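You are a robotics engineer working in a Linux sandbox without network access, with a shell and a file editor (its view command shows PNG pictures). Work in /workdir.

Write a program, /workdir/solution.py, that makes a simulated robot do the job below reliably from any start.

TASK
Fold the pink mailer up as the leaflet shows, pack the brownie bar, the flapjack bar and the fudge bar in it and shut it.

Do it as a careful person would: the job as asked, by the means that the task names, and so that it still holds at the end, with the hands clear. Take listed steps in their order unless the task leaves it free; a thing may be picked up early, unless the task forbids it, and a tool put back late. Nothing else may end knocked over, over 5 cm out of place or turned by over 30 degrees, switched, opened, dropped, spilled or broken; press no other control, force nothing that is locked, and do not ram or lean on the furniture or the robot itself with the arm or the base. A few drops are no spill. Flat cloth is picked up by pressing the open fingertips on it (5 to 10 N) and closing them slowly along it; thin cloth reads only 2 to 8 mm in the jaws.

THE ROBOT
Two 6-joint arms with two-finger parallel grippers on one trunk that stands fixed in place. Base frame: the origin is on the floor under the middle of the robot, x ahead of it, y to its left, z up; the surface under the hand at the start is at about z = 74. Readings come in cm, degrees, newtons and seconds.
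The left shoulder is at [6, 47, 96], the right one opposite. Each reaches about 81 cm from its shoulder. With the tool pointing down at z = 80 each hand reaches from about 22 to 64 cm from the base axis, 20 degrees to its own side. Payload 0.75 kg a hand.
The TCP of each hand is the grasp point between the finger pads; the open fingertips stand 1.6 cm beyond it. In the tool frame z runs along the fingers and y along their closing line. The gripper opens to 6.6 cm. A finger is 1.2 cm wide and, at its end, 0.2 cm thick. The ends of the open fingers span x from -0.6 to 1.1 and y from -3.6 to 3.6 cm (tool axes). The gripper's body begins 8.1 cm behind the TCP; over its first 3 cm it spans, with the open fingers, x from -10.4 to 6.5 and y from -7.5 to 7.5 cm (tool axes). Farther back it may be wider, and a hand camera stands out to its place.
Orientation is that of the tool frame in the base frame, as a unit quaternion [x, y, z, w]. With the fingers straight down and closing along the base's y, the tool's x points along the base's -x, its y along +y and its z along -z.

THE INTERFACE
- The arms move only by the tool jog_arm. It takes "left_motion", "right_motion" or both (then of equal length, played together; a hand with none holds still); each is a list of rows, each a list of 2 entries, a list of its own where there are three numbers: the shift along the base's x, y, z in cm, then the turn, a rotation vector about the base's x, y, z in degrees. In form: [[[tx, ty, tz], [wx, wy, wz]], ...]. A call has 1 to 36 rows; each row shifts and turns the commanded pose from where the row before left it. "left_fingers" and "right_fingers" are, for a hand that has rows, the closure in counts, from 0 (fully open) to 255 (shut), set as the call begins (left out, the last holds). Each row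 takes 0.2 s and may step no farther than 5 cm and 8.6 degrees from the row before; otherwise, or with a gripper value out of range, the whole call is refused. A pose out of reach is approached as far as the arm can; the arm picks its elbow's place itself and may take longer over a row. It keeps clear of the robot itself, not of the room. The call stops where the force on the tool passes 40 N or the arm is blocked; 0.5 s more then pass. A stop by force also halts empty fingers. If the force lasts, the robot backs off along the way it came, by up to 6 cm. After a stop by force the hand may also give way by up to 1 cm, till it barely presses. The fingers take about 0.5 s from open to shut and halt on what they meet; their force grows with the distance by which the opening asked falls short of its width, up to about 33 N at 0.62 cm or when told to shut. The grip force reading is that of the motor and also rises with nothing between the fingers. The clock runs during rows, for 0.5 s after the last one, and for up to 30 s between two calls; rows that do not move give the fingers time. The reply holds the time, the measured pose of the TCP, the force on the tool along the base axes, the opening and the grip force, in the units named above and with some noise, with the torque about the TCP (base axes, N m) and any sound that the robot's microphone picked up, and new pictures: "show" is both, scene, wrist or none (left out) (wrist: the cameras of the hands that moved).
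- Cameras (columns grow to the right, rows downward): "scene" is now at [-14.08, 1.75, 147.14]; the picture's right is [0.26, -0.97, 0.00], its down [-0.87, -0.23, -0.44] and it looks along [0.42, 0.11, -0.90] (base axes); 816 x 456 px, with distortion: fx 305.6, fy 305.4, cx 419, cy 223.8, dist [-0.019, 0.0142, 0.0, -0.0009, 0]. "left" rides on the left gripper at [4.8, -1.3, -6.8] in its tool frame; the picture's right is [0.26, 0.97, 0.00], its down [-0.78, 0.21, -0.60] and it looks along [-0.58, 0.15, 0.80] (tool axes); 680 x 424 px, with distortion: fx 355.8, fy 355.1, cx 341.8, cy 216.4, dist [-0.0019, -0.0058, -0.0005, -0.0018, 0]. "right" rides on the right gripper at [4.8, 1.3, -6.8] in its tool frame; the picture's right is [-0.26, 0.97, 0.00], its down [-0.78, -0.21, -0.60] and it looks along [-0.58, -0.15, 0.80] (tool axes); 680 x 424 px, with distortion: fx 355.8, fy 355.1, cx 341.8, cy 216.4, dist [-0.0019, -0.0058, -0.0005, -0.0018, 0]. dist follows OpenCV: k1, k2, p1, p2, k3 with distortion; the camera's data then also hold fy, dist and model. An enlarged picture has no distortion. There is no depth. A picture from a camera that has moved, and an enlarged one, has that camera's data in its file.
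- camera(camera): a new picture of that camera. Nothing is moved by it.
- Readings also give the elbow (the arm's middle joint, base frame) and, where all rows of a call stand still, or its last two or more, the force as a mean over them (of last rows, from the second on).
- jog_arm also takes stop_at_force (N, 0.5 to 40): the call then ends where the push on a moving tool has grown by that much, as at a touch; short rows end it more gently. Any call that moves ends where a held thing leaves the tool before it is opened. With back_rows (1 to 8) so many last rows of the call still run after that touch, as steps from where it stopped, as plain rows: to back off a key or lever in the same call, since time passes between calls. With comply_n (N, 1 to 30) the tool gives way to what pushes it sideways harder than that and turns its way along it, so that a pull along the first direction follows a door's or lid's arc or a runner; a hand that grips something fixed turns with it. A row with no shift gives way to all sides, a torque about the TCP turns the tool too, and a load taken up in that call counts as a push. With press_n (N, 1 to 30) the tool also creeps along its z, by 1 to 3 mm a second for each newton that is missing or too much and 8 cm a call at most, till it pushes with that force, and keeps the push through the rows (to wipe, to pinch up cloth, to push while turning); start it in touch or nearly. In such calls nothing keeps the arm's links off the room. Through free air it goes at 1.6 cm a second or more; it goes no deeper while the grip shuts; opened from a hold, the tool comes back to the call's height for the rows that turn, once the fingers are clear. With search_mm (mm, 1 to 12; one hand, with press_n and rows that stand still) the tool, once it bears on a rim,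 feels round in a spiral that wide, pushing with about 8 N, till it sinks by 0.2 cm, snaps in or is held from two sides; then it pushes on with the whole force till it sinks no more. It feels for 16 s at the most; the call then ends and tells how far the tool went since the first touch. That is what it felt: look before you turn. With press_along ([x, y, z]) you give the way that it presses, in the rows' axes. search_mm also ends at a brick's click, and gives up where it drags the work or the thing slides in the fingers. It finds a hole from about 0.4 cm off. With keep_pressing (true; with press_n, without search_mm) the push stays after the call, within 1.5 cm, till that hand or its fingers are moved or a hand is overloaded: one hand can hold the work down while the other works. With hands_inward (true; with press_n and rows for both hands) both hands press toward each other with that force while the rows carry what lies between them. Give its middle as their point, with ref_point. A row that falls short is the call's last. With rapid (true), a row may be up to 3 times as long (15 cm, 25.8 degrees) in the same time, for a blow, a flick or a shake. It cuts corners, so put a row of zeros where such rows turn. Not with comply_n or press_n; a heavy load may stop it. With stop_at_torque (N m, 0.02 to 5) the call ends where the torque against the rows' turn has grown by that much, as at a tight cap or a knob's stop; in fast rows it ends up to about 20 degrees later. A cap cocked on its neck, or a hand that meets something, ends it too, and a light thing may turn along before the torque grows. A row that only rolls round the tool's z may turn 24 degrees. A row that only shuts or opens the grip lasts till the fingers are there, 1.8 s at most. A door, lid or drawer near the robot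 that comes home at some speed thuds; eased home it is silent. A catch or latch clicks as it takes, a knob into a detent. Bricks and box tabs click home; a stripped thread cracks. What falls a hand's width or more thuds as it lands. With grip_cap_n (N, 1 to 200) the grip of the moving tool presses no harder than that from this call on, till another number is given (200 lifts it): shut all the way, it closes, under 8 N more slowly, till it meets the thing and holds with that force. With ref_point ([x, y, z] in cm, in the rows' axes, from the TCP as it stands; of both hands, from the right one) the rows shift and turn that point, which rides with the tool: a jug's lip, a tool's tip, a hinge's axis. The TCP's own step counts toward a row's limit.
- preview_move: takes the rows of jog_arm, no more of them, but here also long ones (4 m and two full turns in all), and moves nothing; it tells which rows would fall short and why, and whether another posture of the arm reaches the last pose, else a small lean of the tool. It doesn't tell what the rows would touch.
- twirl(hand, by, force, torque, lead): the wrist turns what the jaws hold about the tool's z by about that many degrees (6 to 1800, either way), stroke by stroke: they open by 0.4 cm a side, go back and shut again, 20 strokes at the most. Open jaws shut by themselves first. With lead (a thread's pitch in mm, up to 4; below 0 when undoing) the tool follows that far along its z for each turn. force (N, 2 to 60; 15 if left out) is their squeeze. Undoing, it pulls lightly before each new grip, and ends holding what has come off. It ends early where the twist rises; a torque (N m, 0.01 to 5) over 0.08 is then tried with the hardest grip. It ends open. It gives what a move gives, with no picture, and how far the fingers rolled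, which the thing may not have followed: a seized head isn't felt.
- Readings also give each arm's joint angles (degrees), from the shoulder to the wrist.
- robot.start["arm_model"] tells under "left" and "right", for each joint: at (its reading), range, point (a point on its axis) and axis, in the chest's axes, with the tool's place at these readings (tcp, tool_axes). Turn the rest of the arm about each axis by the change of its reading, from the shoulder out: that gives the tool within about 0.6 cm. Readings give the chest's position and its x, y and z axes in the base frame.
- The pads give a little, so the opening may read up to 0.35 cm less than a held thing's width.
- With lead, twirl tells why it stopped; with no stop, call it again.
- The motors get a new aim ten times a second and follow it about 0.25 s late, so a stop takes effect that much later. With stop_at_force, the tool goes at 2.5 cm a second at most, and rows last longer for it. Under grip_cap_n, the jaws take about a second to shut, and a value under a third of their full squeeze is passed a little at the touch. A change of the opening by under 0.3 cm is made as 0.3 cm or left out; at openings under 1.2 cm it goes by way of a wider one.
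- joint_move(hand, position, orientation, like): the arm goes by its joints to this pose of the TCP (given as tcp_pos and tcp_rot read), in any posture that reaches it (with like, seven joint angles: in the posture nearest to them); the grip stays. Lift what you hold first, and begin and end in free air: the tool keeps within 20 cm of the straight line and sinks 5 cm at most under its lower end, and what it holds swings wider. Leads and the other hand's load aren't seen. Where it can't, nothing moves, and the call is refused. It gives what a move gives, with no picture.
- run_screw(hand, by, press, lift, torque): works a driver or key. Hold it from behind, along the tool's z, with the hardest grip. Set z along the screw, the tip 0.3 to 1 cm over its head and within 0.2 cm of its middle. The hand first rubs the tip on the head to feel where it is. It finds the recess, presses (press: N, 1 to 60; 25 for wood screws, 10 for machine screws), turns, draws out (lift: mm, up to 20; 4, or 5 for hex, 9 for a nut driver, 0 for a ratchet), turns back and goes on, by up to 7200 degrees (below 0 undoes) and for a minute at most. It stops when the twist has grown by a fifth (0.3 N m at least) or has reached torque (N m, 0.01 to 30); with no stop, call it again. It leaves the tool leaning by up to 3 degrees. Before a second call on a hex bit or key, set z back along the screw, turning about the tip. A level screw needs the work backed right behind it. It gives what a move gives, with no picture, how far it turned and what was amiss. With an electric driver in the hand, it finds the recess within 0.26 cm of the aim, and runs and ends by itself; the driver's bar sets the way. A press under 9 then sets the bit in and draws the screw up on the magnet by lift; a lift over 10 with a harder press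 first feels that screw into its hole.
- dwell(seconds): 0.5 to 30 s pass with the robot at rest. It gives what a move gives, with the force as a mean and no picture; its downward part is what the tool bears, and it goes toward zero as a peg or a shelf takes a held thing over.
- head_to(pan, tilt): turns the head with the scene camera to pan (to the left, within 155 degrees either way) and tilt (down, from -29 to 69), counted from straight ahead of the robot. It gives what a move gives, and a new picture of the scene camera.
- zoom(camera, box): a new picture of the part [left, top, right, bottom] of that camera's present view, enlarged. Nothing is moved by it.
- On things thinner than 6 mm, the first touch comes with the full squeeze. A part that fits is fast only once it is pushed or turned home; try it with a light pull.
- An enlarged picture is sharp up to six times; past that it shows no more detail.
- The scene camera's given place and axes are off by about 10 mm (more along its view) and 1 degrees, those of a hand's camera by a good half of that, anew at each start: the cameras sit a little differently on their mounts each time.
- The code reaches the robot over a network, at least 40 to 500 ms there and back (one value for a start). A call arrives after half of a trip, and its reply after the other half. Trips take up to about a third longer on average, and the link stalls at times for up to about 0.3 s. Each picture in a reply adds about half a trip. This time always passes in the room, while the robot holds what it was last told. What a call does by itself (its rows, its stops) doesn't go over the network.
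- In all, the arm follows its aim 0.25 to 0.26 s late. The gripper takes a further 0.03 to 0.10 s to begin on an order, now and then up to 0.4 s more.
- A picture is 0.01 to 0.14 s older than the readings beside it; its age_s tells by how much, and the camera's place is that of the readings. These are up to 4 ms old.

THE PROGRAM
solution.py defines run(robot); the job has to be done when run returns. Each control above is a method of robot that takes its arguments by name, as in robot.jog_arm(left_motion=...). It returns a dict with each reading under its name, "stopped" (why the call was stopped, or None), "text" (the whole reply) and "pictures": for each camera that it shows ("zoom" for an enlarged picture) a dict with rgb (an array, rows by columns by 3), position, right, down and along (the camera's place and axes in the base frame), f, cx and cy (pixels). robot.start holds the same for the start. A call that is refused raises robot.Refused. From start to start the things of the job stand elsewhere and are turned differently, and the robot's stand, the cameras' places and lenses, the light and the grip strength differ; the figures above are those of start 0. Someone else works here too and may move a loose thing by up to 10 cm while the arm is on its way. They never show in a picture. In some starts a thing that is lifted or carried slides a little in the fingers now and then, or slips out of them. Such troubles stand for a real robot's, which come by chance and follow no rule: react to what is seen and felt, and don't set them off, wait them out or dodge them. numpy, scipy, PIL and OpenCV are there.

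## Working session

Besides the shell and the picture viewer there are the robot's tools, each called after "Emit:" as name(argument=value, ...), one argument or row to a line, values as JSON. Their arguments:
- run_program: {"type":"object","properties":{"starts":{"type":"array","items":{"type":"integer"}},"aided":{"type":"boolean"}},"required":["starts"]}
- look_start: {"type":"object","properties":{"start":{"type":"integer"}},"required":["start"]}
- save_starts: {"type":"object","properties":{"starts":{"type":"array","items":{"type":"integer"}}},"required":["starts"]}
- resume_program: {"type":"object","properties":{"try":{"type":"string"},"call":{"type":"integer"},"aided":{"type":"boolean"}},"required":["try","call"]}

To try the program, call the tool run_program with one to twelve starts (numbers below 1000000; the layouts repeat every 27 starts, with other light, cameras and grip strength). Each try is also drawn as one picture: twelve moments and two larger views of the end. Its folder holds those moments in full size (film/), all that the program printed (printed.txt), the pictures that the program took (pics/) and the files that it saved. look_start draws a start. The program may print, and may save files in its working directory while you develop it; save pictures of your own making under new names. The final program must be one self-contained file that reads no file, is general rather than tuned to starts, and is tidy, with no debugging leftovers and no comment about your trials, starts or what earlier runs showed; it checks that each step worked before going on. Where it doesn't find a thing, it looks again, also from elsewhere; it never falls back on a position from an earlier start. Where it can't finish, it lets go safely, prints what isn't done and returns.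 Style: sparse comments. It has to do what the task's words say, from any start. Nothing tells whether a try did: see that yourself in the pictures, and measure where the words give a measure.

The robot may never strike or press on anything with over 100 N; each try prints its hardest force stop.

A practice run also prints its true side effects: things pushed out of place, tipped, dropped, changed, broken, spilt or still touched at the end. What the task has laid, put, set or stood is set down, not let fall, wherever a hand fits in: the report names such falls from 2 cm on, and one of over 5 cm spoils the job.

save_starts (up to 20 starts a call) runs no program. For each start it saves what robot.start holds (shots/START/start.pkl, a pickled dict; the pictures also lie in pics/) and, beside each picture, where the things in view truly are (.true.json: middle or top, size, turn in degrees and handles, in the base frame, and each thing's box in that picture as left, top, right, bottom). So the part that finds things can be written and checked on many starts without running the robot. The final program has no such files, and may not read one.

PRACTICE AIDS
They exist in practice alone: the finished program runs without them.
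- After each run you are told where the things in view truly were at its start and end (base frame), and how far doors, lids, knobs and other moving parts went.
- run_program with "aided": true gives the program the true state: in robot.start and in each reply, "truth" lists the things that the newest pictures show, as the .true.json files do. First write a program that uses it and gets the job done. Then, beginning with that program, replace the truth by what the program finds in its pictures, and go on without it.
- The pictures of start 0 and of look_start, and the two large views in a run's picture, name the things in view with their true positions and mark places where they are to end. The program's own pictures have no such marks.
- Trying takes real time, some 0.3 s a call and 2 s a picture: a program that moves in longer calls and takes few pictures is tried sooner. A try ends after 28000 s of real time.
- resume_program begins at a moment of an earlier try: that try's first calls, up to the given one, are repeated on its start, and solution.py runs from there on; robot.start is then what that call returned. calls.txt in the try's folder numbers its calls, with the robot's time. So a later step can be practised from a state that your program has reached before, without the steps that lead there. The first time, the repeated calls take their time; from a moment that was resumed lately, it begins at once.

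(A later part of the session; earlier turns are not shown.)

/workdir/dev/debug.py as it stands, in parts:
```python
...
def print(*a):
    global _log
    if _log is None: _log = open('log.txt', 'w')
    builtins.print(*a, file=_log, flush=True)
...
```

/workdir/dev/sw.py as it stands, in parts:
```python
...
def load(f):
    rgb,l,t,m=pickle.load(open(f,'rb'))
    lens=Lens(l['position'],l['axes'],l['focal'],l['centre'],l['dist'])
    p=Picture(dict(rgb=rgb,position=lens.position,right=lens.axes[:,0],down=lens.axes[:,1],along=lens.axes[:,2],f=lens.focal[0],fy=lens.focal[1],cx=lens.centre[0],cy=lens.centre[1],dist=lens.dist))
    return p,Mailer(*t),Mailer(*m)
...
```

```bash
cd /workdir/dev; cat p7_bars.py p8_lid.py p9_job.py
```

```text
# ---------------------------------------------------------------- the bars

GRIP_HEIGHT = 0.6
# Each bar's Y in the box, and the hand's lean that keeps its fingers off the side wall.
SLOTS = {'brownie': (4.85, -12), 'fudge': (-5.35, 12), 'flapjack': (-0.5, 0)}


def on_table(bar):
    return Pose(vec(bar[0], bar[1], TABLE), rz(bar[2]))


def gripping(bar, pitch, lean=0):
    """The hand's pose on a bar, whose own pose is that of the middle of its underside."""
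    return Pose(bar.at + GRIP_HEIGHT * bar.axes[:, 2], bar.axes @ leaning(pitch, lean, 180))


class Packer(Walls):

    def sight(self, arm, reply):
        picture = Picture(reply['pictures'][arm.hand])
        picture.lens = arm.lens_at(arm.joints)
        return picture

    def spot_bar(self, name, overview):
        """Looks for a bar in the head's picture, and then with each hand's camera."""
        bar = find_bar(overview, name)
        for arm, (x, y, roll) in itertools.product(self.arms.values(), ((30, 6, 180), (32, 30, 0), (40, 36, 150), (34, 44, 90))):
            if bar is None:
                path = [Pose(vec(x, y * arm.side, TABLE + z), leaning(0, 0, roll * arm.side)) for z in (25, 24)]
                self.go(arm, path)
                bar = find_bar(self.sight(arm, self.move({arm: path}, widths={arm: OPEN}, show='wrist')), name)
                self.park(arm)
        if bar is None:
            raise Trouble(f'the {name} bar is not to be seen')
        return bar

    def plan_grip(self, arm, bar, way, pitches, turns):
        """The handiest turn, pitch and lean of the hand for taking a bar along this way, and the hand's path."""
        def path(flip, pitch, lean, turned):
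            grip = gripping(on_table(bar + vec(0, 0, flip)), pitch, lean)
            onward = [gripping(Pose(pose.at, pose.axes @ rz(turned)), pitch) for pose in way]
            return [grip.shifted(7 * UP + 2 * grip.axes[:, 0]), grip, grip.shifted(3 * UP)] + onward

        def cost(choice):
            hover, grip, *_, last = path(*choice)
            return (awkwardness(arm, hover, 58) + awkwardness(arm, grip, 56.5) + awkwardness(arm, last, 58)
                    + 0.02 * abs(choice[1] + 12) + 0.15 * abs(choice[2]))

        for choice in sorted(itertools.product((0, 180), pitches, (0, 8, -8, 15, -15), turns), key=cost)[:60]:
            if max(map(arm.stretch, path(*choice))) < REACH - 0.5 and arm.posture_for(path(*choice))[0] > 4:
                return choice[:3], path(*choice)
        raise Trouble('a bar lies out of reach')

    @contextlib.contextmanager
    def lifted(self, name, bar, way, pitches, turns=(0,)):
        """Takes a bar up, and gives the arm, its pitch and its further path. On trouble, a bar that is still held is laid back."""
        arm = self.arms['left' if bar[1] > 0 else 'right']
        (flip, pitch, lean), path = self.plan_grip(arm, bar, way, pitches, turns)
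        reply = self.approach({arm: path}, {arm: OPEN}, 3)
        for height in (2.2, 0):
            seen = find_bar(self.sight(arm, reply), name)
            if seen is None or np.hypot(*(seen - bar)[:2]) > 1 + 1.5 * height or abs(wrap(seen[2] - bar[2], 180)) > 15:
                raise Trouble(f'the {name} bar has moved')
            print('   bar', name, seen, seen - bar, round(find_bar.score, 2), flip, pitch, lean)
            bar = vec(seen[0], seen[1], bar[2] + wrap(seen[2] - bar[2], 180))
            grip = gripping(on_table(bar + vec(0, 0, flip)), pitch, lean)
            reply = self.move({arm: [grip.shifted(height * UP)]}, step=1.2, rest=1, free=height > 0, show='wrist' if height else None)
        self.move({arm: [grip]}, widths={arm: 0}, grip_cap_n=4.5, rest=7)
        try:
            self.move({arm: [grip.shifted(3 * UP)]}, step=1.0, holding=True)
            if abs(arm.width - BARS[name][1] + 0.1) > 0.5:
                raise Trouble(f'the {name} bar is not in the hand')
            yield arm, pitch, path[3:]
        except Trouble:
            if arm.width > BARS[name][1] - 0.4 and arm.squeeze > 2.5:
                height = 9 if np.linalg.norm(arm.goal.at - grip.at) > 5 else 3
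                self.lay_bar(arm, name, [pose.shifted((TABLE + height - pose.at[2]) * UP) for pose in (arm.goal, grip)] + [grip])
            raise

    def lay_bar(self, arm, name, path):
        """Leads a bar down this path, lets go and leaves."""
        self.move({arm: path[:-1] + [path[-1].shifted(0.8 * UP)]}, step=1.2, holding=True, rest=1)
        self.move({arm: [path[-1].shifted(np.zeros(3), -UP)]}, step=0.3, rest=1)
        self.move({arm: path[-1:]}, widths={arm: BARS[name][1] + 0.6}, grip_cap_n=200, rest=2)
        self.move({arm: [path[-1].shifted(UP), path[-1].shifted(-9 * path[-1].axes[:, 2])]}, step=1.5)

    def shift_bar(self, name, bar, spot):
        way = [on_table(spot).shifted(3 * UP), on_table(spot)]
        with self.lifted(name, bar, way, range(-40, 41, 4), (0, 180)) as (arm, _, path):
            self.move({arm: path[:1]}, step=2, holding=True)
            self.lay_bar(arm, name, path[1:])

    def slide_in_hand(self, picture, name, bar):
        """How far a held bar is from its expected pose: along itself, upward and in pitch."""
        def frame(x):
            return bar.axes @ ry(x[2]), bar.at + bar.axes @ (vec(x[0], 0, x[1] + GRIP_HEIGHT) + ry(x[2]) @ vec(0, 0, BARS[name][2] - GRIP_HEIGHT))

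        x = fit_bar(picture, name, frame, vec(1, 0.5, 10))
        print('   in hand', x)
        return x

    def pack_bar(self, name, bar):
        """Lays a bar in its slot, and tells where the hand's camera then sees it."""
        y, lean = SLOTS[name]
        side = np.sign(bar[1])

        def slot(x, z):
            return self.at((x, y, CARD + BARS[name][1] / 2 * sind(abs(lean)) + z), rx(-lean))

        beside = self.at((-2, 22 * side, 0), rz(-25 * side))
        way = [beside.shifted(3 * UP), beside.shifted(8.5 * UP), slot(-0.3, 8.2), slot(0, 0.8)]
        with self.lifted(name, bar, way, (-12, -16)) as (arm, pitch, path):
            reply = self.move({arm: path[:3]}, step=2, holding=True, rest=1, show='wrist')
            held = arm.pose.axes @ leaning(pitch, 0, 180).T
            along, down, droop = self.slide_in_hand(self.sight(arm, reply), name, Pose(arm.pose.at - GRIP_HEIGHT * held[:, 2], held))
            if abs(along) > 1.5 or abs(droop) > 10:
                raise Trouble(f'the {name} bar slid in the fingers')
            self.lay_bar(arm, name, [gripping(slot(x - along, z), pitch) for x, z in ((0, 7), (0, 3), (0.3, 0))])
        return find_bar(self.sight(arm, self.withdraw(arm, by=3, widths={arm: OPEN}, show='wrist')), name)


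# ---------------------------------------------------------------- the lid

WING_SWEEP = ((3.6, -1.8, 17, 25, 4.6), (4, 0, 17, 25, 4.6), (3.7, 1.7, 17, 25, 4.6), (3, 3, 17, 25, 4.6), (1.8, 3.8, 17.2, 25, 4.6),
              (0, 3.9, 17.5, 25, 4.6), (0, 3.8, 17.5, 25, 3.8), (-1.8, 3.5, 18, 25, 3.8), (-1.8, 0.25, 18, 25, 0.3),
              (-1.8, 6.2, 18, 25, OPEN), (-1.8, 6.2, 18, 25, OPEN))


class Closer(Packer):

    def fold_tuck(self, arm, most=135):
        axes = tool_axes(-swung(arm.side * EY, EX, 25), UP)
        axes = axes @ rz(180 * (axes[:, 0] @ EX < 0))

        def pose(angle):
            return self.on_panel('tuck', (28, 6.9 * arm.side, 0), axes, {'tuck': angle})

        start, rest = self.mailer.folds['tuck'], 0.55 * (most - 8)
        there = [pose(angle) for angle in np.linspace(start, most, 10)]
        self.approach({arm: [there[0].shifted(-4 * there[0].axes[:, 2])] + there}, {arm: 4}, 3, None)
        self.move({arm: there[:1]}, step=1.2, free=True)
        self.move({arm: there[:1]}, widths={arm: 0}, rest=3)
        self.move({arm: there[1:]}, step=1.5)
        self.move({arm: [pose(angle) for angle in np.linspace(most, rest, 6)]}, step=1.5)
        self.fold({'tuck': rest})
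        self.move({arm: [pose(rest)]}, widths={arm: 2.5}, rest=1)
        self.withdraw(arm, by=9, step=1.5)

    @contextlib.contextmanager
    def side_held(self, arm):
        """Holds the box by a finished side wall, and gives the hand's pose."""
        grip = self.at((-2.4, 9.33 * arm.side, 4.3), leaning(-26, 0, 180))
        self.approach({arm: [grip.shifted(-4.5 * grip.axes[:, 2]), grip]}, {arm: 3}, 3, None)
        self.move({arm: [grip]}, step=1.2, free=True)
        self.move({arm: [grip]}, widths={arm: 0}, grip_cap_n=20, rest=5)
        if not 0.3 < arm.width < 1:
            raise Trouble('the side wall is not in the hand')
        yield grip
        self.move({arm: [arm.goal]}, widths={arm: 3}, grip_cap_n=200, rest=1)
        self.withdraw(arm, by=8)

    def slide_box(self, target):
        arm = self.arms['left']
        with self.side_held(arm) as grip:
            self.move({arm: [carried(grip, self.mailer, target, 'floor')]}, step=0.8, rest=1)
            self.mailer = self.mailer.changed(self.mailer.way_to(target))

    def turn_wing(self, arm, holder):
        with self.side_held(holder):
            self.hem(arm, arm.hand + ' wing', EX, WING_SWEEP, {}, 8 if self.mailer.folds[arm.hand + ' wing'] > 45 else 1.5)

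    def shut_lid(self, arm):
        """Takes the lid's corner between the jaws, which bend the tuck in while they bring the lid down."""
        def ends(lid, tuck):
            folds = {'lid': lid, 'tuck': tuck}
            return [self.on_panel(name, (x, 3 * arm.side, -0.3), DOWN, folds).at for name, x in (('lid', 21), ('tuck', 27.8))]

        def pose(lid, tuck, width=None, turned=0, force=0):
            on_lid, on_tuck = ends(lid, tuck)
            side = self.mailer.axes[:, 1]
            across = turn(side * turned) @ unit(on_tuck - on_lid)
            axes = tool_axes(-swung(np.cross(side, across), side * arm.side, np.interp(lid, (0, 50), (60, 20))), across)
            axes = axes @ rz(180 * (axes[:, 0] @ side * arm.side < 0))
            return Pose(on_lid + across * (width or np.linalg.norm(on_tuck - on_lid)) / 2, axes, -force * UP)

        def span(tuck):
            return np.linalg.norm(np.subtract(*ends(0, tuck)))

        start, rest = self.mailer.folds['lid'], self.mailer.folds['tuck']
        down = [pose(lid, rest, OPEN) for lid in np.linspace(start, 46, 7)]
        tucking = [pose(lid, 112) for lid in np.linspace(46, 69, 5)]
        home = [pose(lid, 112, OPEN, turned) for lid, turned in ((69, 0), (72, 10), (78, 22), (85, 33), (90, 40))]
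        self.approach({arm: [down[0].shifted(-5 * down[0].axes[:, 2])] + down + tucking + home}, {arm: OPEN}, 6, None)
        self.move({arm: down}, step=1.0, free=True)
        self.fold({'lid': 46})
        for tuck in np.linspace(rest, 112, 4)[1:]:
            self.move({arm: [pose(46, tuck)]}, widths={arm: span(tuck)}, step=1.0)
        self.fold({'tuck': 112})
        self.move({arm: tucking}, step=0.7, free=True)
        self.fold({'lid': 69})
        for width in (5.4, OPEN):
            self.move({arm: [pose(69, 112, width)]}, widths={arm: width}, step=1.0)
        self.fold({'lid': 90, 'tuck': 90})
        self.move({arm: home + [pose(90, 112, OPEN, 40, 4)]}, step=0.7, rest=1)
        self.let_go(arm)


# ---------------------------------------------------------------- the job

FLAT_PLACE, WORK_PLACE = Mailer(26.3, 3.3, 5), Mailer(41, 0.5, 0)
WORK_AREA = ((18, -33), (57, -33), (57, 36), (18, 36))
PARKING = tuple(itertools.product((42, 31, 46, 35, 50), (43, 47)))
WALLS = ['back', 'front']
EARS = [f'{hand} {end} ear' for hand in SIDE for end in WALLS]
SIDE_SHAPES = ((0, 0, 10), (45, 3, 12), (35, 40, 15), (45, 40, 15), (55, 40, 15), (50, 50, 50), (90, 90, 90))


def corners(name, bar):
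    return bar[:2] + np.array(list(itertools.product((-0.5, 0.5), repeat=2))) * BARS[name][:2] @ rz(bar[2])[:2, :2].T


def handy(bar):
    return 28 < bar[0] < 53


class Job(Closer):

    def back_off(self):
        """Lets go of whatever the hands hold or press on, and takes them off it."""
        for arm in self.arms.values():
            for _ in range(0 if arm.parked else 3):
                with contextlib.suppress(Trouble):
                    self.move({arm: [arm.goal.shifted(np.zeros(3))]})
                    if arm.width > 0.05:
                        self.move({arm: [arm.goal]}, widths={arm: arm.width + 1}, grip_cap_n=200, rest=2)
                    self.let_go(arm)
                    break

    def attempt(self, action, *arguments):
        try:
            return action(*arguments)
        except Trouble as trouble:
            print(f'Trouble: {trouble}')
            self.back_off()

    def tries(self, complaint, done, count=3):
        """Counts the tries at a step until it is done."""
        for n in range(count):
            if done():
                return
            yield n
        if not done():
            raise Trouble(complaint)

    def folded(self, name, least):
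        return lambda: self.mailer.folds[name] >= least

    def bring(self, place, slack):
        """Moves the mailer to a place, unless it lies near enough."""
        for _ in range(4):
            folds = self.mailer.folds
            if (np.abs(self.mailer.way_to(place)) < slack).all() or 10 < folds['left outer'] < 75:
                return
            if folds['left outer'] >= 75:
                self.attempt(self.slide_box, place)
            else:
                self.attempt(self.drag, place, self.outer_spots(*self.arms.values()) if folds['back'] > 20 else self.flat_spots(place))
            self.survey()

    def get_bearings(self):
        self.find_mounts(self.robot.start['pictures'])
        for _ in self.tries('the arms could not be checked against the blank', lambda: self.views):
            self.find_mailer()
            self.attempt(self.calibrate, FIRST_VIEWS, (3, 2, 1.4, 0.8, 0.5, 0.25))

    def clearance(self, name, bar):
        """How far a bar lies from the mailer and from where the hands work on it."""
        area = cv2.convexHull(np.float32(np.concatenate([WORK_AREA, *(o[:, :2] for o in self.mailer.outlines().values())])))
        return -max(cv2.pointPolygonTest(area, tuple(corner), True) for corner in corners(name, bar))

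    def lay_aside(self, name, bars):
        def room(spot):
            others = [np.hypot(*(spot - bar)[:2]) for other, bar in bars.items() if other != name and bar is not None]
            return min(self.clearance(name, spot), 1) + min([13, *others])

        side = np.sign(bars[name][1])
        self.shift_bar(name, bars[name], max((vec(x, y * side, -40 * side) for x, y in PARKING), key=room))

    def clear_table(self):
        """Lays the bars aside that are in the way of the folding."""
        for _ in range(8):
            picture = self.overview()
            bars = {name: self.spot_bar(name, picture) for name in BARS}
            in_the_way = [name for name, bar in bars.items() if self.clearance(name, bar) < 0 or not handy(bar)]
            if not in_the_way:
                return
            self.attempt(self.lay_aside, max(in_the_way, key=lambda name: abs(bars[name][1])), bars)
        raise Trouble('the bars could not be laid aside')

    def stand_walls(self):
        self.survey()
        for _ in self.tries('the blank could not be laid ready', lambda: len(self.lays) > 1):
            self.bring(FLAT_PLACE, (0.8, 2, 3))
            self.attempt(self.calibrate, CLOSE_VIEWS, (0.9, 0.6, 0.3, 0.15))
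        checkpoint(self, 'b')
        for _ in self.tries('the back wall does not stand', self.folded('back', 65)):
            self.bring(FLAT_PLACE, (1.5, 3, 5))
            self.attempt(self.raise_back, WORK_PLACE.changed((1.4, 0, 2)))
            self.survey(['back', 'left back ear', 'right back ear', 'left wing'], [{'back': angle} for angle in (0, 30, 60, 85)])
        checkpoint(self, 'c')
        for n in self.tries('the front wall does not stand', self.folded('front', 70)):
            self.bring(WORK_PLACE.changed((0.8 + n, 0, 0)), (1.0, 2.5, 4))
            self.attempt(self.raise_front)
            self.survey(WALLS + EARS)

    def turn_ears(self):
        for (arm, holder), end in itertools.product(itertools.permutations(self.arms.values()), WALLS):
            ear = f'{arm.hand} {end} ear'
            for _ in self.tries(f'the {ear} is not turned in', self.folded(ear, 75)):
                self.bring(WORK_PLACE, (1.0, 2.5, 4))
                self.attempt(self.turn_ear, arm, holder, end)
                self.survey(WALLS + EARS)

    def square_walls(self, arm):
        for end in WALLS * 3:
            if self.mailer.folds[end] < 86:
                self.attempt(self.square_wall, arm, end)
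                self.survey(WALLS)

    def lock_side(self, arm, holder):
        outer, top, inner = names = side_folds(arm)
        first = self.mailer.folds[side_folds(holder)[0]] < 75

        def creased():
            return self.mailer.folds[outer] > 25 and self.mailer.folds[top] + self.mailer.folds[inner] > 35

        def work(action):
            self.bring(WORK_PLACE, (1.5, 3, 5))
            if first and self.mailer.folds[outer] < 75:
                self.square_walls(holder)
            self.attempt(action, arm, holder)
            self.survey(names + WALLS * first, [dict(zip(names, shape)) for shape in SIDE_SHAPES])
            if self.mailer.folds[outer] >= 75:
                self.fold(dict.fromkeys(names, 90))

        for _ in self.tries(f'the {arm.hand} wall could not be creased', creased):
            work(self.crease_side)
        checkpoint(self, 'g' + arm.hand[0])
        self.clicks = 0
        for _ in self.tries(f'the {arm.hand} wall is not locked', lambda: self.mailer.folds[outer] >= 75 and self.clicks, 4):
            work(self.close_side)

    def in_box(self, bar):
        return bar is not None and (np.abs(self.mailer.from_base((*bar[:2], TABLE))[:2]) < (3.5, 8)).all()

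    def pack(self, name):
        for _ in range(6):
            self.bring(WORK_PLACE, (2, 4, 6))
            picture = self.overview()
            bar = self.spot_bar(name, picture)
            if not handy(bar):
                self.attempt(self.lay_aside, name, {other: find_bar(picture, other) for other in BARS} | {name: bar})
            elif self.in_box(bar) or self.in_box(self.attempt(self.pack_bar, name, bar)):
                return
            self.survey()
        raise Trouble(f'the {name} bar is not packed')

    def shut(self):
        left, right = self.arms.values()
        self.survey(['lid'])
        for _ in self.tries('the tuck is not folded', self.folded('tuck', 35)):
            self.bring(WORK_PLACE, (1.5, 4, 6))
            self.attempt(self.fold_tuck, left)
            self.survey(['lid', 'tuck'])
        self.fold({'tuck': 66})
        for arm, holder in ((left, right), (right, left)):
            wing = arm.hand + ' wing'
            for _ in self.tries(f'the {wing} is not folded in', self.folded(wing, 88)):
                self.attempt(self.turn_wing, arm, holder)
                self.survey(['lid', wing])
        checkpoint(self, 'k')
        for _ in self.tries('the lid is not shut', self.folded('lid', 82)):
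            self.attempt(self.shut_lid, left)
            self.survey(['lid'], [{'lid': 45, 'tuck': 66}, {'lid': 70, 'tuck': 100}])

    def stages(self):
        left, right = self.arms.values()
        return [('finding the blank', self.get_bearings), ('laying the bars aside', self.clear_table),
                ('raising the front and back walls', self.stand_walls), ('turning the ears in', self.turn_ears),
                ('the left side wall', lambda: self.lock_side(left, right)), ('the right side wall', lambda: self.lock_side(right, left)),
                *((f'packing the {name} bar', lambda name=name: self.pack(name)) for name in SLOTS), ('shutting the lid', self.shut)]


def run(robot):
    job = Job(robot)
    stages = job.stages()
    try:
        while stages:
            stages[0][1]()
            stages.pop(0)
        print('The mailer is folded, packed and shut.')
    except Trouble as trouble:
        job.back_off()
        print(f'Stopped: {trouble}. Not done: {", ".join(name for name, _ in stages)}.')
    with contextlib.suppress(Trouble):
        job.park_both()
```

```bash
cd /workdir/dev; cat debug.py e.py d.py; cat /tmp/d5.py; cat tr.sh lg.sh dry.sh
```

```text
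# ======================= debugging =======================
import builtins, pickle, os, time
np.set_printoptions(precision=2, suppress=True, linewidth=200)
_log = None
def print(*a):
    global _log
    if _log is None: _log = open('log.txt', 'w')
    builtins.print(*a, file=_log, flush=True)
SHORT={'front wall':'F','back wall':'B','lid':'Lid','tuck flap':'T','left front ear':'lfe','right front ear':'rfe','left back ear':'lbe','right back ear':'rbe','left outer wall':'lo','left wall top':'lt','left inner wall':'li','right outer wall':'ro','right wall top':'rt','right inner wall':'ri','left lid wing':'lw','right lid wing':'rw'}
LONG={'front wall':'front','back wall':'back','lid':'lid','tuck flap':'tuck'}
for _s in SIDE:
    LONG.update({f'{_s} front ear':f'{_s} front ear',f'{_s} back ear':f'{_s} back ear',f'{_s} outer wall':f'{_s} outer',f'{_s} wall top':f'{_s} top',f'{_s} inner wall':f'{_s} inner',f'{_s} lid wing':f'{_s} wing'})
DBG=dict(n=0,truth={},time=0,pic=0,quiet=False)
def truth_line(T):
    m=T.get('pink mailer')
    return (f"[{m['centre']} {wrap(m['yaw']+90):.0f} t{m['tilt']}] " if m else '')+' '.join(f"{v}={T['pink mailer '+k]['now']:.{int(abs(T['pink mailer '+k]['now'])<10)}f}" for k,v in SHORT.items() if 'pink mailer '+k in T and abs(T['pink mailer '+k]['now'])>=0.3)
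def true_mailer():
    T=DBG['truth']; m=T['pink mailer']
    return Mailer(*m['centre'][:2],wrap(m['yaw']+90),{v:T['pink mailer '+k]['now'] for k,v in LONG.items() if 'pink mailer '+k in T})
_call=Rig.call
def _dbg_call(self,name,**k):
    r=_call(self,name,**k); DBG['n']+=1; DBG['time']=r.get('time',DBG['time'])
    s=f"#{DBG['n']} t{DBG['time']:.0f} {name[:4]}"
    M=getattr(self,'mailer',None)
    for h,a in self.arms.items():
        if h+'_motion' in k or k.get('hand')==h:
            p=a.pose.at; e=p-a.goal.at
            if M: p=M.from_base(p); e=e@M.axes
            s+=f" | {h[0]} {p} e{e} F{(a.force@M.axes if M else a.force).round(0)} w{a.width:.2f}/{a.squeeze:.0f}"
        elif name in('jog_arm','dwell') and a.push.any(): s+=f" ({h[0]} F{np.linalg.norm(a.force):.0f})"
    if r.get('stopped'): s+=' STOP '+r['stopped'][:90]
    for key in r:
        if 'out of reach' in key: s+=' !!'+key[:30]+str(r[key])[:80]
        if 'sound' in key or 'heard' in key: s+=f' {key}:{r[key]}'
    import re
    for m in re.findall(r'[^\n]*(?:lick|thud|crack|sound)[^\n]*',r.get('text','')): s+=' HEARD '+m[:100]
    if r.get('pictures') and r.get('truth'):
        T={t['name']:t for t in r['truth']}; DBG['truth'].update(T); s+='\n      ## '+truth_line(T)
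    if r.get('stopped') or not DBG['quiet'] and name!='joint_move': print(s)
    return r
Rig.call=_dbg_call
def checkpoint(rig,name):
    robot=rig.robot; rig.robot=None
    pickle.dump((rig,dict(DBG)),open(f'ck_{name}.pkl','wb')); rig.robot=robot
    print(f'=== checkpoint {name} at call',DBG['n'])
def restore(robot,path):
    rig,d=pickle.load(open(path,'rb')); DBG.update(d); rig.robot=robot
    for a in rig.arms.values(): a.__dict__.setdefault('push',np.zeros(3))
    return rig
import sys as _sys, types as _types
_m=_sys.modules['sol_dbg']=_types.ModuleType('sol_dbg')
for _k,_v in list(globals().items()):
    if isinstance(_v,type) and _v.__module__==__name__: _v.__module__='sol_dbg'; setattr(_m,_k,_v)
def draw(picture,lens,mailer,name):
    im=np.ascontiguousarray(picture.rgb).copy()
    for o in mailer.outlines().values():
        for a,b in zip(o,np.roll(o,-1,0)):
            P=a+(b-a)*np.linspace(0,1,12)[:,None]; P=P[lens.depth(P)>2]
            if len(P)>1: cv2.polylines(im,[np.round(lens.project(P)*8).astype(np.int32)],False,(0,255,0),1,cv2.LINE_AA,3)
    cv2.imwrite(f"{DBG['n']:03d}_{name}.png",im[...,::-1])
def snap(rig,centre=(0,0,3),w=70,name='z'):
    """scene zoom round a point of the mailer frame"""
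    if 'scene' not in DBG: DBG['scene']=Lens.of(rig.call('camera',camera='scene')['pictures']['scene'])
    c=DBG['scene'].project(rig.mailer.to_base(centre))[0]
    return rig.call('zoom',camera='scene',box=[int(c[0]-w),int(c[1]-w*.62),int(c[0]+w),int(c[1]+w*.62)])

# ---- clearance warnings for every motion, by the believed mailer
def _loft(secs,d):
    P=[]
    for a,b in zip(secs,secs[1:]):
        a,b=np.array(a,float),np.array(b,float)
        for t in np.linspace(0,1,int(abs(a[0]-b[0])/d)+2):
            z,x0,x1,y0,y1=a+(b-a)*t
            xs=np.linspace(x0,x1,int(abs(x1-x0)/d)+2); ys=np.linspace(y0,y1,int(abs(y1-y0)/d)+2)
            P+=[(x,y,z) for x in xs for y in (y0,y1)]+[(x,y,z) for y in ys for x in (x0,x1)]
    return np.array(P)
_F=_loft([(1.6,-.25,.75,0,.16),(-4,-2.2,2.45,.48,2.5),(-5.2,-2.7,2.8,.58,2.55),(-7.3,-2.5,2.5,.65,2.6)],1.0)
_B={'rail':_loft([(-7.3,-2.5,2,-7.5,7.5),(-10,-2.5,2,-7.5,7.5)],1.4),'d405':_loft([(-9,-10.4,-6,-2.1,2.1),(-13.5,-10.4,-2.5,-2.1,2.1)],1.4),
 'cam':_loft([(-7.5,3.5,6.5,-2.9,2.9),(-9.7,2,6.5,-2.9,2.9)],1.4),'body':_loft([(-10,-3,3,-3.5,3.5),(-23,-3,3,-3.5,3.5)],1.8)}
def _cloud(arm,q,w,fingers):
    p,R=arm.pose_at(q); parts=dict(_B)
    if fingers: parts['fing']=np.r_[_F+[0,w/2,0],_F*[1,-1,1]-[0,w/2,0]]
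    C={k:(v-TIP)@R.T+p for k,v in parts.items()}
    pts=forward(arm.hand,q+arm.errors[:6])[2]; d=unit(pts[4]-pts[2]); a=unit(np.cross(d,UP)); b=np.cross(d,a)
    C['fore']=np.array([pts[2]+d*t+3*(a*cosd(k)+b*sind(k)) for t in range(0,31,3) for k in range(0,360,45)])
    return C
def _pd(P,R,t,outline):
    q=(P-t)@R; q=q[np.abs(q[:,2])<2]
    if not len(q): return 9
    a=np.array(outline,float); b=np.roll(a,-1,0); ab=b-a
    u=np.clip(((q[:,None,:2]-a)*ab).sum(2)/(ab*ab).sum(1),0,1)
    d=np.linalg.norm(q[:,None,:2]-(a+u[...,None]*ab),axis=2).min(1)
    cr=((a[:,1]>q[:,None,1])!=(b[:,1]>q[:,None,1]))&(q[:,None,0]<ab[:,0]*(q[:,None,1]-a[:,1])/(ab[:,1]+1e-12)+a[:,0])
    d[cr.sum(1)%2==1]=0
    return np.hypot(d,q[:,2]).min()
def check_motion(rig,arm,Q,fingers,lim=1.0):
    from scipy.spatial import cKDTree
    other=[a for a in rig.arms.values() if a is not arm][0]
    tree=cKDTree(np.concatenate(list(_cloud(other,other.wanted,other.width,True).values())))
    fr={n:f for n,f in rig.mailer.frames().items() if f[0][2,2]<0.9999}; out={}
    for q in Q:
        for k,P in _cloud(arm,q,arm.width,fingers).items():
            d={'table':P[:,2].min()-TABLE,'plate':np.hypot(np.maximum(P[:,0]-17.3,0),np.maximum(P[:,2]-83.3,0)).min()-1,'leaf':np.linalg.norm(np.c_[0.86*np.maximum(57.5+0.6*(P[:,2]-74)-P[:,0],0),np.maximum(np.abs(P[:,1])-25,0),np.maximum(P[:,2]-101,0)],axis=1).min(),'other':tree.query(P,distance_upper_bound=4)[0].min()-1.5}
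            d.update({n:_pd(P,*f,PANELS[n][3]) for n,f in fr.items()})
            for n,v in d.items(): out[k,n]=min(out.get((k,n),9),v)
    s=' '.join(f"{a}/{b.replace('right ','r.').replace('left ','l.')}={v:.1f}" for (a,b),v in sorted(out.items(),key=lambda kv:kv[1]) if v<lim)
    Q=np.array(Q)
    if np.abs(Q[:,[3,5]]).max()>171 or Q[:,4].max()>123 or Q[:,4].min()<-102: s+=f' LIMIT {Q[:,3:].min(0).round()} {Q[:,3:].max(0).round()}'
    if Q[:,1].max()>66: s+=f' Q2={Q[:,1].max():.0f}'
    if not fingers and np.abs(Q[:,4]).min()<12: s+=' SINGULAR'
    import inspect
    if s: print('   near',arm.hand[0],'jump' if fingers else 'rows','<'.join(f.function for f in inspect.stack(0)[2:5] if f.function not in('run','steps','<module>')),f"B{rig.mailer.folds['back']:.0f}",s[:110])
_jump=Rig.jump
def _dbg_jump(self,arm,joints):
    if DBG.get('check'): check_motion(self,arm,[arm.wanted+(joints-arm.wanted)*t for t in np.linspace(0,1,int(np.abs(joints-arm.wanted).max()/3)+2)],True)
    _jump(self,arm,joints)
Rig.jump=_dbg_jump
_row=Arm.row
def _dbg_row(self,pose):
    r=_row(self,pose); self.__dict__.setdefault('trace',[]).append(self.wanted); return r
Arm.row=_dbg_row
_move=Rig.move
def _dbg_move(self,paths,*a,**k):
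    for arm in paths: arm.trace=[]
    r=_move(self,paths,*a,**k)
    if DBG.get('check'):
        for arm in paths: check_motion(self,arm,arm.trace[::2]+arm.trace[-1:],False,DBG.get("lim",0.6))
    return r
Rig.move=_dbg_move
class Dry:
    Refused=KeyError
    """a robot that does just what it is told, for checking paths offline"""
    def __init__(s,rig): s.rig=rig; s.w={h:6.6 for h in SIDE}; s.q={h:a.wanted for h,a in rig.arms.items()}
    def reply(s):
        r=dict(stopped=None,pictures={},text='')
        for h,q in s.q.items():
            p,R=forward(h,q)[:2]
            r.update({h+'_tcp_pos':p,h+'_tcp_rot':Rotation.from_matrix(R).as_quat(),h+'_joint angles':np.insert(q,2,0),h+'_grip_width':s.w[h],h+'_grip_force':5,h+'_contact_force':[0,0,0],h+'_torque':[0,0,0]})
        return r
    def joint_move(s,hand,like,**k): s.q[hand]=np.delete(like,2); return s.reply()
    def jog_arm(s,**k):
        for h,a in s.rig.arms.items():
            if h+'_motion' in k: s.q[h]=a.wanted
            if h+'_fingers' in k: s.w[h]=6.6*(1-k[h+'_fingers']/255)
        return s.reply()
    def __getattr__(s,n): return lambda **k: s.reply()
def dry(cls,mailer):
    global print,snap
    print=builtins.print; snap=lambda *a,**k:None
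    class S: start=pickle.load(open('/workdir/shots/26/start.pkl','rb'))
    g=cls(S); g.mailer=mailer; DBG.update(check=True,quiet=True)
    for a in g.arms.values(): a.wanted=np.r_[PARK,0,80,0]; a.learn_lag=lambda:None
    g.robot=Dry(g); g.survey=lambda *a,**k:[g.park(x) for x in g.arms.values()]; g.look=lambda r,m=0,folds=():g.fold({n:g.mailer.folds[n]+4*(g.mailer.folds[n]<8) for n in folds})
    return g

def survey(g,offset=(-0.6,-0.3,0.1)):
    """debug stand-in for the estimator: takes the truth, and saves the picture with it"""
    for a in g.arms.values(): g.park(a)
    if isinstance(g.robot,Dry): return
    g.call('camera',camera='scene')
    r=snap(g,(2,0,8),125); m=true_mailer()
    pickle.dump((r['pictures']['zoom'],(m.x,m.y,m.yaw,m.folds),(g.mailer.x,g.mailer.y,g.mailer.yaw,g.mailer.folds)),open(f"sv_{DBG['n']:03d}.pkl",'wb'))
    g.mailer=m.changed(offset)

def report(g,picture,spans,good,bad):
    m=g.mailer; t=true_mailer() if 'pink mailer' in DBG['truth'] else m; sh={v:SHORT[k] for k,v in LONG.items()}
    print('   survey',vec(m.x,m.y,m.yaw),'off',t.way_to(m),(int(good),int(bad)),' '.join(f"{sh[k]}:{m.folds[k]:.0f}" for k in spans))
    pickle.dump((picture.rgb,vars(picture.lens),(t.x,t.y,t.yaw,t.folds),(m.x,m.y,m.yaw,m.folds)),open(f"sw_{DBG['n']:03d}.pkl",'wb'))

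def peek(g):
    if not isinstance(g.robot,Dry) and DBG.get('peek',True): g.mailer_view()
def go_on(g,first=0,last=99):
    try:
        for k,(name,f) in list(enumerate(g.stages()))[first:last]:
            t=time.time(); c=time.process_time(); f(); print(f'=== done {name} sim {DBG["time"]:.0f} real {time.time()-t:.0f} cpu {time.process_time()-c:.0f}'); 
            if k>0: checkpoint(g,str(k+1))
        builtins.print('ALL DONE')
    except Trouble as t:
        print('Trouble FINAL',t); builtins.print('FAILED',t); g.back_off()
    g.park_both()
def run(robot):
    g=Job(robot); DBG['truth'].update({t['name']:t for t in robot.start.get('truth',[])})
    go_on(g)
import json
def dry_job(s,first=0,last=99):
    T={}
    for cam in ('left','right','scene'):
        d=json.load(open(f'/workdir/shots/{s}/pics/000_{cam}.true.json')); d=d if isinstance(d,list) else d['things']
        T.update({t['name']:t for t in d})
    m=T['pink mailer']; g=dry(Job,Mailer(*m['centre'][:2],wrap(m['yaw']+90))); DBG['lim']=0.5
    B={b:vec(*T[b+' bar']['centre'][:2],T[b+' bar']['yaw']) for b in BARS}
    global find_bar,print
    print=lambda *a:None if str(a[0]).startswith(('   bar','===')) else builtins.print(s,*a)
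    def fb(p,n): g.cur=n; return B[n]
    find_bar=fb; find_bar.score=1
    g.sight=lambda a,r:None; g.slide_in_hand=lambda *a:np.zeros(3); g.overview=lambda:g.park_both(); g.check_place=lambda:None
    _lay=g.lay_bar
    def lay(arm,name,path):
        _lay(arm,name,path); p=path[-1]; B[name]=vec(*p.at[:2],np.degrees(np.arctan2(-p.axes[0,1],p.axes[1,1])))
    g.lay_bar=lay
    def cal(st,r):
        try: Bench.calibrate(g,st,r)
        except KeyError: pass
        g.views=[1]; g.lays=g.lays+[1]; g.park_both()
    g.calibrate=cal; g.find_mounts=lambda p:None; g.find_mailer=g.park_both; g.robot.start={'pictures':0}
    _j=g.robot.jog_arm
    def j(**k):
        for h in SIDE:
            if k.get(h+'_fingers')==255 and k.get('grip_cap_n') in(4.5,20): k[h+'_fingers']=closure(BARS[g.cur][1] if k['grip_cap_n']<5 else 0.6); g.clicks=2
        return _j(**k)
    g.robot.jog_arm=j
    go_on(g,first,last); return g,B
checkpoint=lambda g,n:None
for x in (40.,42.):
    WORK_PLACE=Mailer(x,0.5,0); builtins.print('----',x); g,B=dry_job(26)
#!/bin/bash
# troubles of a batch
for d in /workdir/runs/$1_*; do echo "-- $(basename $d) $(grep '=== done' $d/log.txt | tail -1 | cut -c10-70)"; awk '/^#/{n=$1} /Trouble/{print n, $0}' $d/log.txt | sed 's/(the readings.*//; s/the force on the tool passed its limit//' | cut -c1-110 | uniq -f1 -c | head -${2:-8}; done
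#!/bin/bash
# compact log of the last run (or of the run matching $2): last $1 lines; $3 = grep filter
d=$(ls -d /workdir/runs/*${2}* | tail -1); echo $d
python3 - "$d" "${1:-40}" "${3:-.}" <<'P'
import sys,re
t=open(sys.argv[1]+'/log.txt').read()
t=re.sub(r'\n +## ',' ## ',t); t=re.sub(r' +',' ',t); t=t.replace('[ ','[').replace(' ]',']').replace('jog_ | ','').replace(', 74.1]',']').replace('np.float64','')
t=re.sub(r'#\d+ t\d+ came.*\n','',t); t=re.sub(r' t\d+ ',' ',t); t=t.replace('. ',' ').replace('.]',']')
t=re.sub(r' \w+=-?[0-2]\.\d\b','',t); t=re.sub(r' arm \[[^\]]*\]','',t); t=t.replace(' {}','').replace(' t0]',']')
L=[l for l in t.split('\n') if l and 'near l rows' not in l and 'near r rows' not in l and re.search(sys.argv[3],l)]
if sys.argv[3]!='.': L=[re.sub(r' [lr] \[.*##',' ##',l) if '##' in l and 'STOP' not in l and '!!' not in l else l for l in L]
print('\n'.join(l[:200] for l in L[-int(sys.argv[2]):]))
P
#!/bin/bash
# dev/dry.sh 'python code using dry(...)': runs solution.py's classes offline
cd /workdir; dev/build.sh /tmp/e.py; (cat solution.py; echo; echo "checkpoint=lambda g,n:builtins.print('==',n)"; echo "$1") > /tmp/dry_run.py; cd /tmp; python3 /tmp/dry_run.py
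```

```bash
cd /workdir; ls runs | tail -20; dev/lg.sh 60 063_start24 | cut -c1-190
```

```text
054_start26
055_start26
056_start26
057_start26
058_start26
059_start26
060_start26
061_start26
062_start14
062_start3
062_start4
063_start1
063_start10
063_start15
063_start17
063_start18
063_start2
063_start24
063_start9
064_start10
/workdir/runs/063_start24
#528 l [5.66 7.02 12.05] e[-0.13 0.07 0.08] F[-10 4 4] w0.40/6
#529 dwel
#530 l [2.86 6.91 11.83] e[-0.13 -0.04 0.01] F[11 -3 -5] w6.60/0
#531 l [-0.36 17.62 18.06] e[-0.09 -0.13 0.18] F[10 -0 -3] w6.60/0
#532 r [-2.23 -9.25 4.16] e[0.17 0.08 -0.14] F[-5 -9 1] w2.96/0
#533 r [-5.97 -9.2 11.58] e[-0.07 0.13 0.09] F[5 11 -4] w2.96/0
#536 zoom ## [[40.8, 2.7] -1] T=66 lfe=90 lo=90 lt=88 li=92 lw=96
 survey [40.89 2.69 -0.94] off [0.09 -0.01 0.06] (232, 0) B:90 Lid:3 lw:97
#539 l [-4.43 9.23 8.48] e[-0.05 -0.1 0.13] F[-4 6 3] w3.00/0
#540 l [-2.49 9.39 4.26] e[-0.09 0.06 -0.04] F[-5 6 4] w3.00/0
#541 l [-2.25 9.35 4.27] e[0.15 0.02 -0.03] F[-3 4 2] w0.56/26
#544 r [9.85 -15.88 12.66] e[-0.1 0.09 -0.21] F[-9 -4 3] w4.56/0
#545 r [4.46 -9.01 11.33] e[0.14 -0.26 -0.06] F[-8 -7 4] w4.56/0
#546 r [4.18 -6.91 11.82] e[-0.12 0.04 -0.07] F[-10 -6 3] w3.76/0
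#547 r [5.63 -6.89 11.97] e[-0.16 0.06 0] F[-11 -6 4] w0.36/24
#548 dwel
#549 r [2.97 -6.88 11.69] e[-0.02 0.07 -0.13] F[10 5 -6] w6.56/0
#550 r [-0.27 -17.8 17.82] e[0 0.08 -0.07] F[9 2 -4] w6.56/0
#551 l [-2.25 9.31 4.24] e[0.15 -0.02 -0.06] F[-5 6 2] w2.96/0
#552 l [-5.99 9.43 11.44] e[-0.08 0.1 -0.05] F[6 -7 -4] w2.96/0
#555 zoom ## [[40.9, 2.7] -1] T=66 lt=88 rt=90 lw=96 rw=97
 survey [41.01 2.64 -1.16] off [0.11 -0.06 -0.16] (219, 2) B:90 Lid:3 rw:97
=== checkpoint k at call 555
#558 l [5.95 7.09 19.34] e[-0.25 -0.13 0.12] F[12 -4 -1] w6.56/0
#559 l [-2.74 3.21 13.04] e[0.31 0.21 -0.19] F[12 -8 -1] w6.56/1
#560 l [-2.78 2.9 12.67] e[-0.2 -0.1 -0.09] F[11 -7 -1] w5.32/0
#561 l [-2.62 2.77 12.36] e[-0.33 -0.23 -0.06] F[8 -8 -1] w4.80/0
#562 l [-2.39 2.65 12.18] e[-0.47 -0.35 0.02] F[8 -8 -1] w4.36/0
#563 l [-3.83 2.65 8.65] e[-0.32 -0.35 0.08] F[0 -1 6] w4.32/1
#564 l [-3.95 2.87 8.33] e[0.01 -0.13 0.07] F[2 -0 4] w5.40/0
#565 l [-3.91 2.84 8.53] e[0.55 -0.16 0.61] F[4 -3 3] w6.60/0
#566 l [-5.54 2.95 6] e[0.05 -0.05 0.12] F[-4 3 6] w6.60/0
#567 l [-7.29 5.45 13.47] e[0.06 0.05 -0.24] F[4 -9 -3] w6.60/0
#569 zoom ## [[40.7, 2.8] 0] Lid=49 T=61 lfe=90 lo=90 lt=88 li=92 rt=90 lw=96 rw=97
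 survey [40.71 2.81 0.04] off [0.01 0.01 0.04] (198, 11) B:90 Lid:57
#571 l [-4.97 4.76 15.26] e[0.09 0.05 -0.03] F[-3 3 1] w6.60/0
#572 l [-3.21 3.04 12.62] e[-0.1 0.04 0.07] F[-8 6 1] w6.60/0
#573 l [-2.19 3.1 12.39] e[0.08 0.1 -0.01] F[8 -7 -2] w4.92/0
#574 l [-2.17 3.07 12.05] e[-0.07 0.07 -0.22] F[9 -8 -2] w4.64/0
#575 l [-1.84 3.15 11.98] e[0.08 0.15 -0.18] F[9 -8 -3] w4.32/0
#576 l [-3.47 3.09 8.54] e[0.04 0.09 -0.04] F[1 -1 3] w4.32/0
#577 l [-3.83 3.08 8.29] e[0.14 0.08 0.02] F[2 -1 5] w5.44/0
#578 l [-4.28 3.11 7.97] e[0.17 0.11 0.04] F[3 -1 4] w6.60/0
#579 l [-5.42 3.03 5.99] e[0.17 0.03 0.11] F[-7 7 9] w6.60/0
#580 l [-7.08 5.57 13.43] e[0.27 0.17 -0.29] F[6 -8 -4] w6.60/0
#582 zoom ## [[42.0, 2.7] -6] Lid=52 T=54 lfe=90 lo=90 lt=88 li=92 rt=90 lw=96 rw=96
 survey [42.02 2.62 -5.82] off [0.02 -0.08 0.18] (176, 26) B:90 Lid:57
#584 l [-4.92 4.88 15.07] e[0.14 0.17 -0.21] F[-7 7 0] w6.60/0
#585 l [-3.11 3.04 12.53] e[0 0.04 -0.02] F[-10 5 -0] w6.60/0
#586 l [-2.37 3.03 12.24] e[-0.09 0.03 -0.16] F[11 -8 -1] w4.92/0
#587 l [-2.21 3.05 12.14] e[-0.1 0.05 -0.13] F[11 -7 -2] w4.64/0
#588 l [-2.09 3.04 12.03] e[-0.17 0.04 -0.13] F[9 -8 -2] w4.32/0
#589 l [-3.6 2.86 8.6] e[-0.09 -0.14 0.03] F[-1 -0 4] w4.32/0
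#590 l [-3.87 2.97 8.22] e[0.09 -0.03 -0.04] F[2 -1 3] w5.44/0
#591 l [-4.22 2.97 7.92] e[0.24 -0.03 0] F[1 0 2] w6.60/0
#592 l [-5.39 3.04 6.03] e[0.2 0.04 0.15] F[-6 3 7] w6.60/0
#593 l [-7.18 5.6 13.61] e[0.17 0.21 -0.11] F[6 -7 -4] w6.60/0
#595 zoom ## [[42.9, 2.4] -9] Lid=54 T=57 lfe=90 lo=90 lt=88 li=92 lw=96 rw=96
 survey [42.94 2.37 -9.7] off [0.04 -0.03 -0.7] (194, 17) B:90 Lid:57
Trouble FINAL the lid is not shut
```

```bash
cd /workdir; dev/lg.sh 22 061_ | cut -c1-190; ls runs/063_start24 | head -50; ls runs/063_start24/pics | tail -8
```

```text
/workdir/runs/061_start26
 survey [41.9 1.89 -0.49] off [-0.6 0.09 -0.49] (259, 1) Lid:5 rw:103
=== checkpoint k at call 454
#457 l [6.02 6.75 18.66] e[-0.19 -0.39 -0.64] F[20 -7 -4] w6.58/0
#458 l [-2.17 3.39 13.67] e[0.61 0.39 0.25] F[13 -9 -1] w6.60/1
#459 zoom ## [[42.4, 1.9] 1] F=89 B=91 Lid=38 T=75 lfe=90 lo=90 lt=88 li=92 rt=90 lw=91 rw=103
#460 l [-2.4 2.96 12.99] e[-0.08 -0.04 0.05] F[11 -10 0] w5.51/0
#461 l [-2.31 2.81 12.64] e[-0.28 -0.19 0.04] F[11 -9 -2] w5.02/0
#462 l [-2.02 2.71 12.32] e[-0.36 -0.29 -0.01] F[9 -9 -1] w4.33/1
#463 zoom ## [[42.2, 1.9] 2] F=89 B=91 Lid=42 T=113 lfe=90 lo=90 lt=88 li=92 rt=90 lw=91 rw=103
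#464 l [-3.71 2.85 8.97] e[-0.38 -0.15 0.19] F[-0 -2 4] w4.28/1
#465 zoom ## [[42.3, 1.9] 2] F=90 B=91 Lid=65 T=112 rfe=90 lo=90 lt=88 li=92 rt=90 lw=91 rw=103
#466 l [-3.89 2.91 8.46] e[-0.11 -0.09 -0.01] F[1 -2 5] w5.41/1
#467 l [-3.96 3.09 8.25] e[0.33 0.09 0.11] F[2 -3 5] w6.60/0
#468 zoom ## [[42.3, 1.9] 2] F=89 B=91 Lid=63 T=104 rfe=90 lo=90 lt=88 li=92 rt=90 lw=91 rw=102
#469 l [-5.53 3.39 5.72] e[-0.07 0.39 -0.4] F[-5 4 3] w6.60/0
#470 zoom ## [[42.2, 2.0] 2] F=89 B=91 Lid=90 T=89 rfe=90 lo=90 lt=88 li=92 rt=90 lw=91 rw=102
#471 l [-7.01 6 13.75] e[0.08 0.6 -0.25] F[6 -9 -3] w6.60/0
#473 zoom ## [[42.2, 2.0] 2] lfe=90 lo=90 lt=88 li=92 rt=90 lw=91
 survey [41.47 2 1.75] off [-0.73 0 -0.25] (210, 2) Lid:94
=== checkpoint l at call 473
#474 dwel
#475 zoom ## [[42.2, 2.0] 2] lfe=90 lo=90 lt=88 li=92 rt=90 lw=91
140_fit_left.png
141_fit_left.png
146_fit_left.png
147_fit_left.png
152_fit_left.png
158_fit_left.png
177_fit_left.png
178_fit_left.png
183_fit_left.png
184_fit_left.png
189_fit_left.png
192_fit_left.png
272_fit_left.png
273_fit_left.png
278_fit_left.png
284_fit_left.png
393_fit_right.png
394_fit_right.png
399_fit_right.png
405_fit_right.png
calls.txt
ck_2.pkl
ck_3.pkl
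ck_4.pkl
ck_5.pkl
ck_6.pkl
ck_7.pkl
ck_8.pkl
ck_9.pkl
ck_b.pkl
ck_c.pkl
ck_gl.pkl
ck_gr.pkl
ck_k.pkl
film
film.png
log.txt
pics
printed.txt
solution.py
sw_074.pkl
sw_085.pkl
sw_095.pkl
sw_174.pkl
sw_202.pkl
sw_216.pkl
sw_230.pkl
sw_245.pkl
sw_259.pkl
sw_269.pkl
608_zoom.json
608_zoom.png
622_zoom.json
622_zoom.png
636_zoom.json
636_zoom.png
649_zoom.json
649_zoom.png
```

```bash
cd /workdir; cat dev/sheet.py; ls runs/061_start26/pics; tail -45 runs/063_start24/calls.txt | cut -c1-150 | head -20; cat runs/063_start24/printed.txt | tail -30 | cut -c1-300; python3 -c "
import json
d=json.load(open('shots/24/pics/000_scene.true.json'))
d=d if isinstance(d,list) else d['things']
for t in d:
    if 'lid' in t['name'] or 'tuck' in t['name'] or t['name']=='pink mailer': print(t)
"
```

```text
import sys,glob,os
from PIL import Image,ImageDraw
d=sys.argv[1]
if d=='.' or not os.path.isdir(d): d=sorted(glob.glob('/workdir/runs/*'))[-1] if d=='.' else sorted(glob.glob(f'/workdir/runs/*{d}*'))[-1]
pat=sys.argv[2].split(',') ; cols=int(sys.argv[3]) if len(sys.argv)>3 else 3
fs=sorted({f for p in pat for f in glob.glob(f'{d}/pics/*{p}*.png')+glob.glob(f'{d}/*{p}*.png') if not f.endswith('film.png')})
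if len(sys.argv)>4: fs=eval('fs['+sys.argv[4]+']')
w=min(816,1600//cols)
ims=[Image.open(f).convert('RGB') for f in fs]
ims=[i.resize((w,int(i.height*w/i.width)),Image.LANCZOS) for i in ims]
h=max(i.height for i in ims)
W=Image.new('RGB',(w*cols,h*((len(ims)+cols-1)//cols)))
for k,(i,f) in enumerate(zip(ims,fs)):
    i=i.point(lambda v:255*(v/255)**0.75); ImageDraw.Draw(i).text((2,2),os.path.basename(f)[:-4],fill=(0,255,255),font_size=16); W.paste(i,(k%cols*w,k//cols*h))
W.save('/tmp/m.png'); print(d,len(fs))
483_zoom.json
483_zoom.png
492_zoom.json
492_zoom.png
496_zoom.json
496_zoom.png
502_zoom.json
502_zoom.png
522_zoom.json
522_zoom.png
528_zoom.json
528_zoom.png
532_zoom.json
532_zoom.png
534_zoom.json
534_zoom.png
537_zoom.json
537_zoom.png
539_zoom.json
539_zoom.png
542_zoom.json
542_zoom.png
544_zoom.json
544_zoom.png
551 1180.2 s jog_arm
552 1181.7 s jog_arm
553 1183.3 s joint_move
554 1185.0 s joint_move
555 1185.0 s zoom
556 1188.9 s joint_move
557 1191.1 s joint_move
558 1192.8 s jog_arm
559 1198.0 s jog_arm
560 1199.0 s jog_arm
561 1200.0 s jog_arm
562 1201.5 s jog_arm
563 1204.1 s jog_arm
564 1205.4 s jog_arm
565 1206.7 s jog_arm
566 1209.5 s jog_arm
567 1211.5 s jog_arm
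568 1213.1 s joint_move
569 1213.1 s zoom
570 1215.5 s joint_move
FAILED the lid is not shut
{'name': 'pink mailer', 'centre': [31.9, 10.7, 74.1], 'size': [19.1, 12.2, 0.2], 'yaw': -89.0, 'tilt': 0, 'foot_top_z': [74.0, 74.2], 'box': [355, 220, 434, 265]}
{'name': 'pink mailer left lid wing', 'centre': [50.4, 22.1, 74.1], 'handles': [[51.6, 24.5, 74.1]], 'moves': 'turns', 'axis': [1.0, 0.01, 0.0], 'pivot': [50.2, 19.7, 74.1], 'now': 0.0, 'shut_open': [90.0, 0.0], 'box': [353, 172, 375, 201]}
```

```bash
cd /workdir; python3 - <<'E'
from PIL import Image, ImageDraw
fs=['runs/061_start26/pics/%d_zoom.png'%n for n in (528,532,534,537,539,542)]+['runs/063_start24/pics/%d_zoom.png'%n for n in (608,622,636)]
ims=[Image.open(f).convert('RGB').resize((530,300),Image.LANCZOS) for f in fs]
W=Image.new('RGB',(1590,900))
for k,(i,f) in enumerate(zip(ims,fs)):
    i=i.point(lambda v:255*(v/255)**0.8); ImageDraw.Draw(i).text((2,2),f[5:],fill=(0,255,255),font_size=14); W.paste(i,(k%3*530,k//3*300))
W.save('/tmp/m.png')
E
```

```text
(no output)
```

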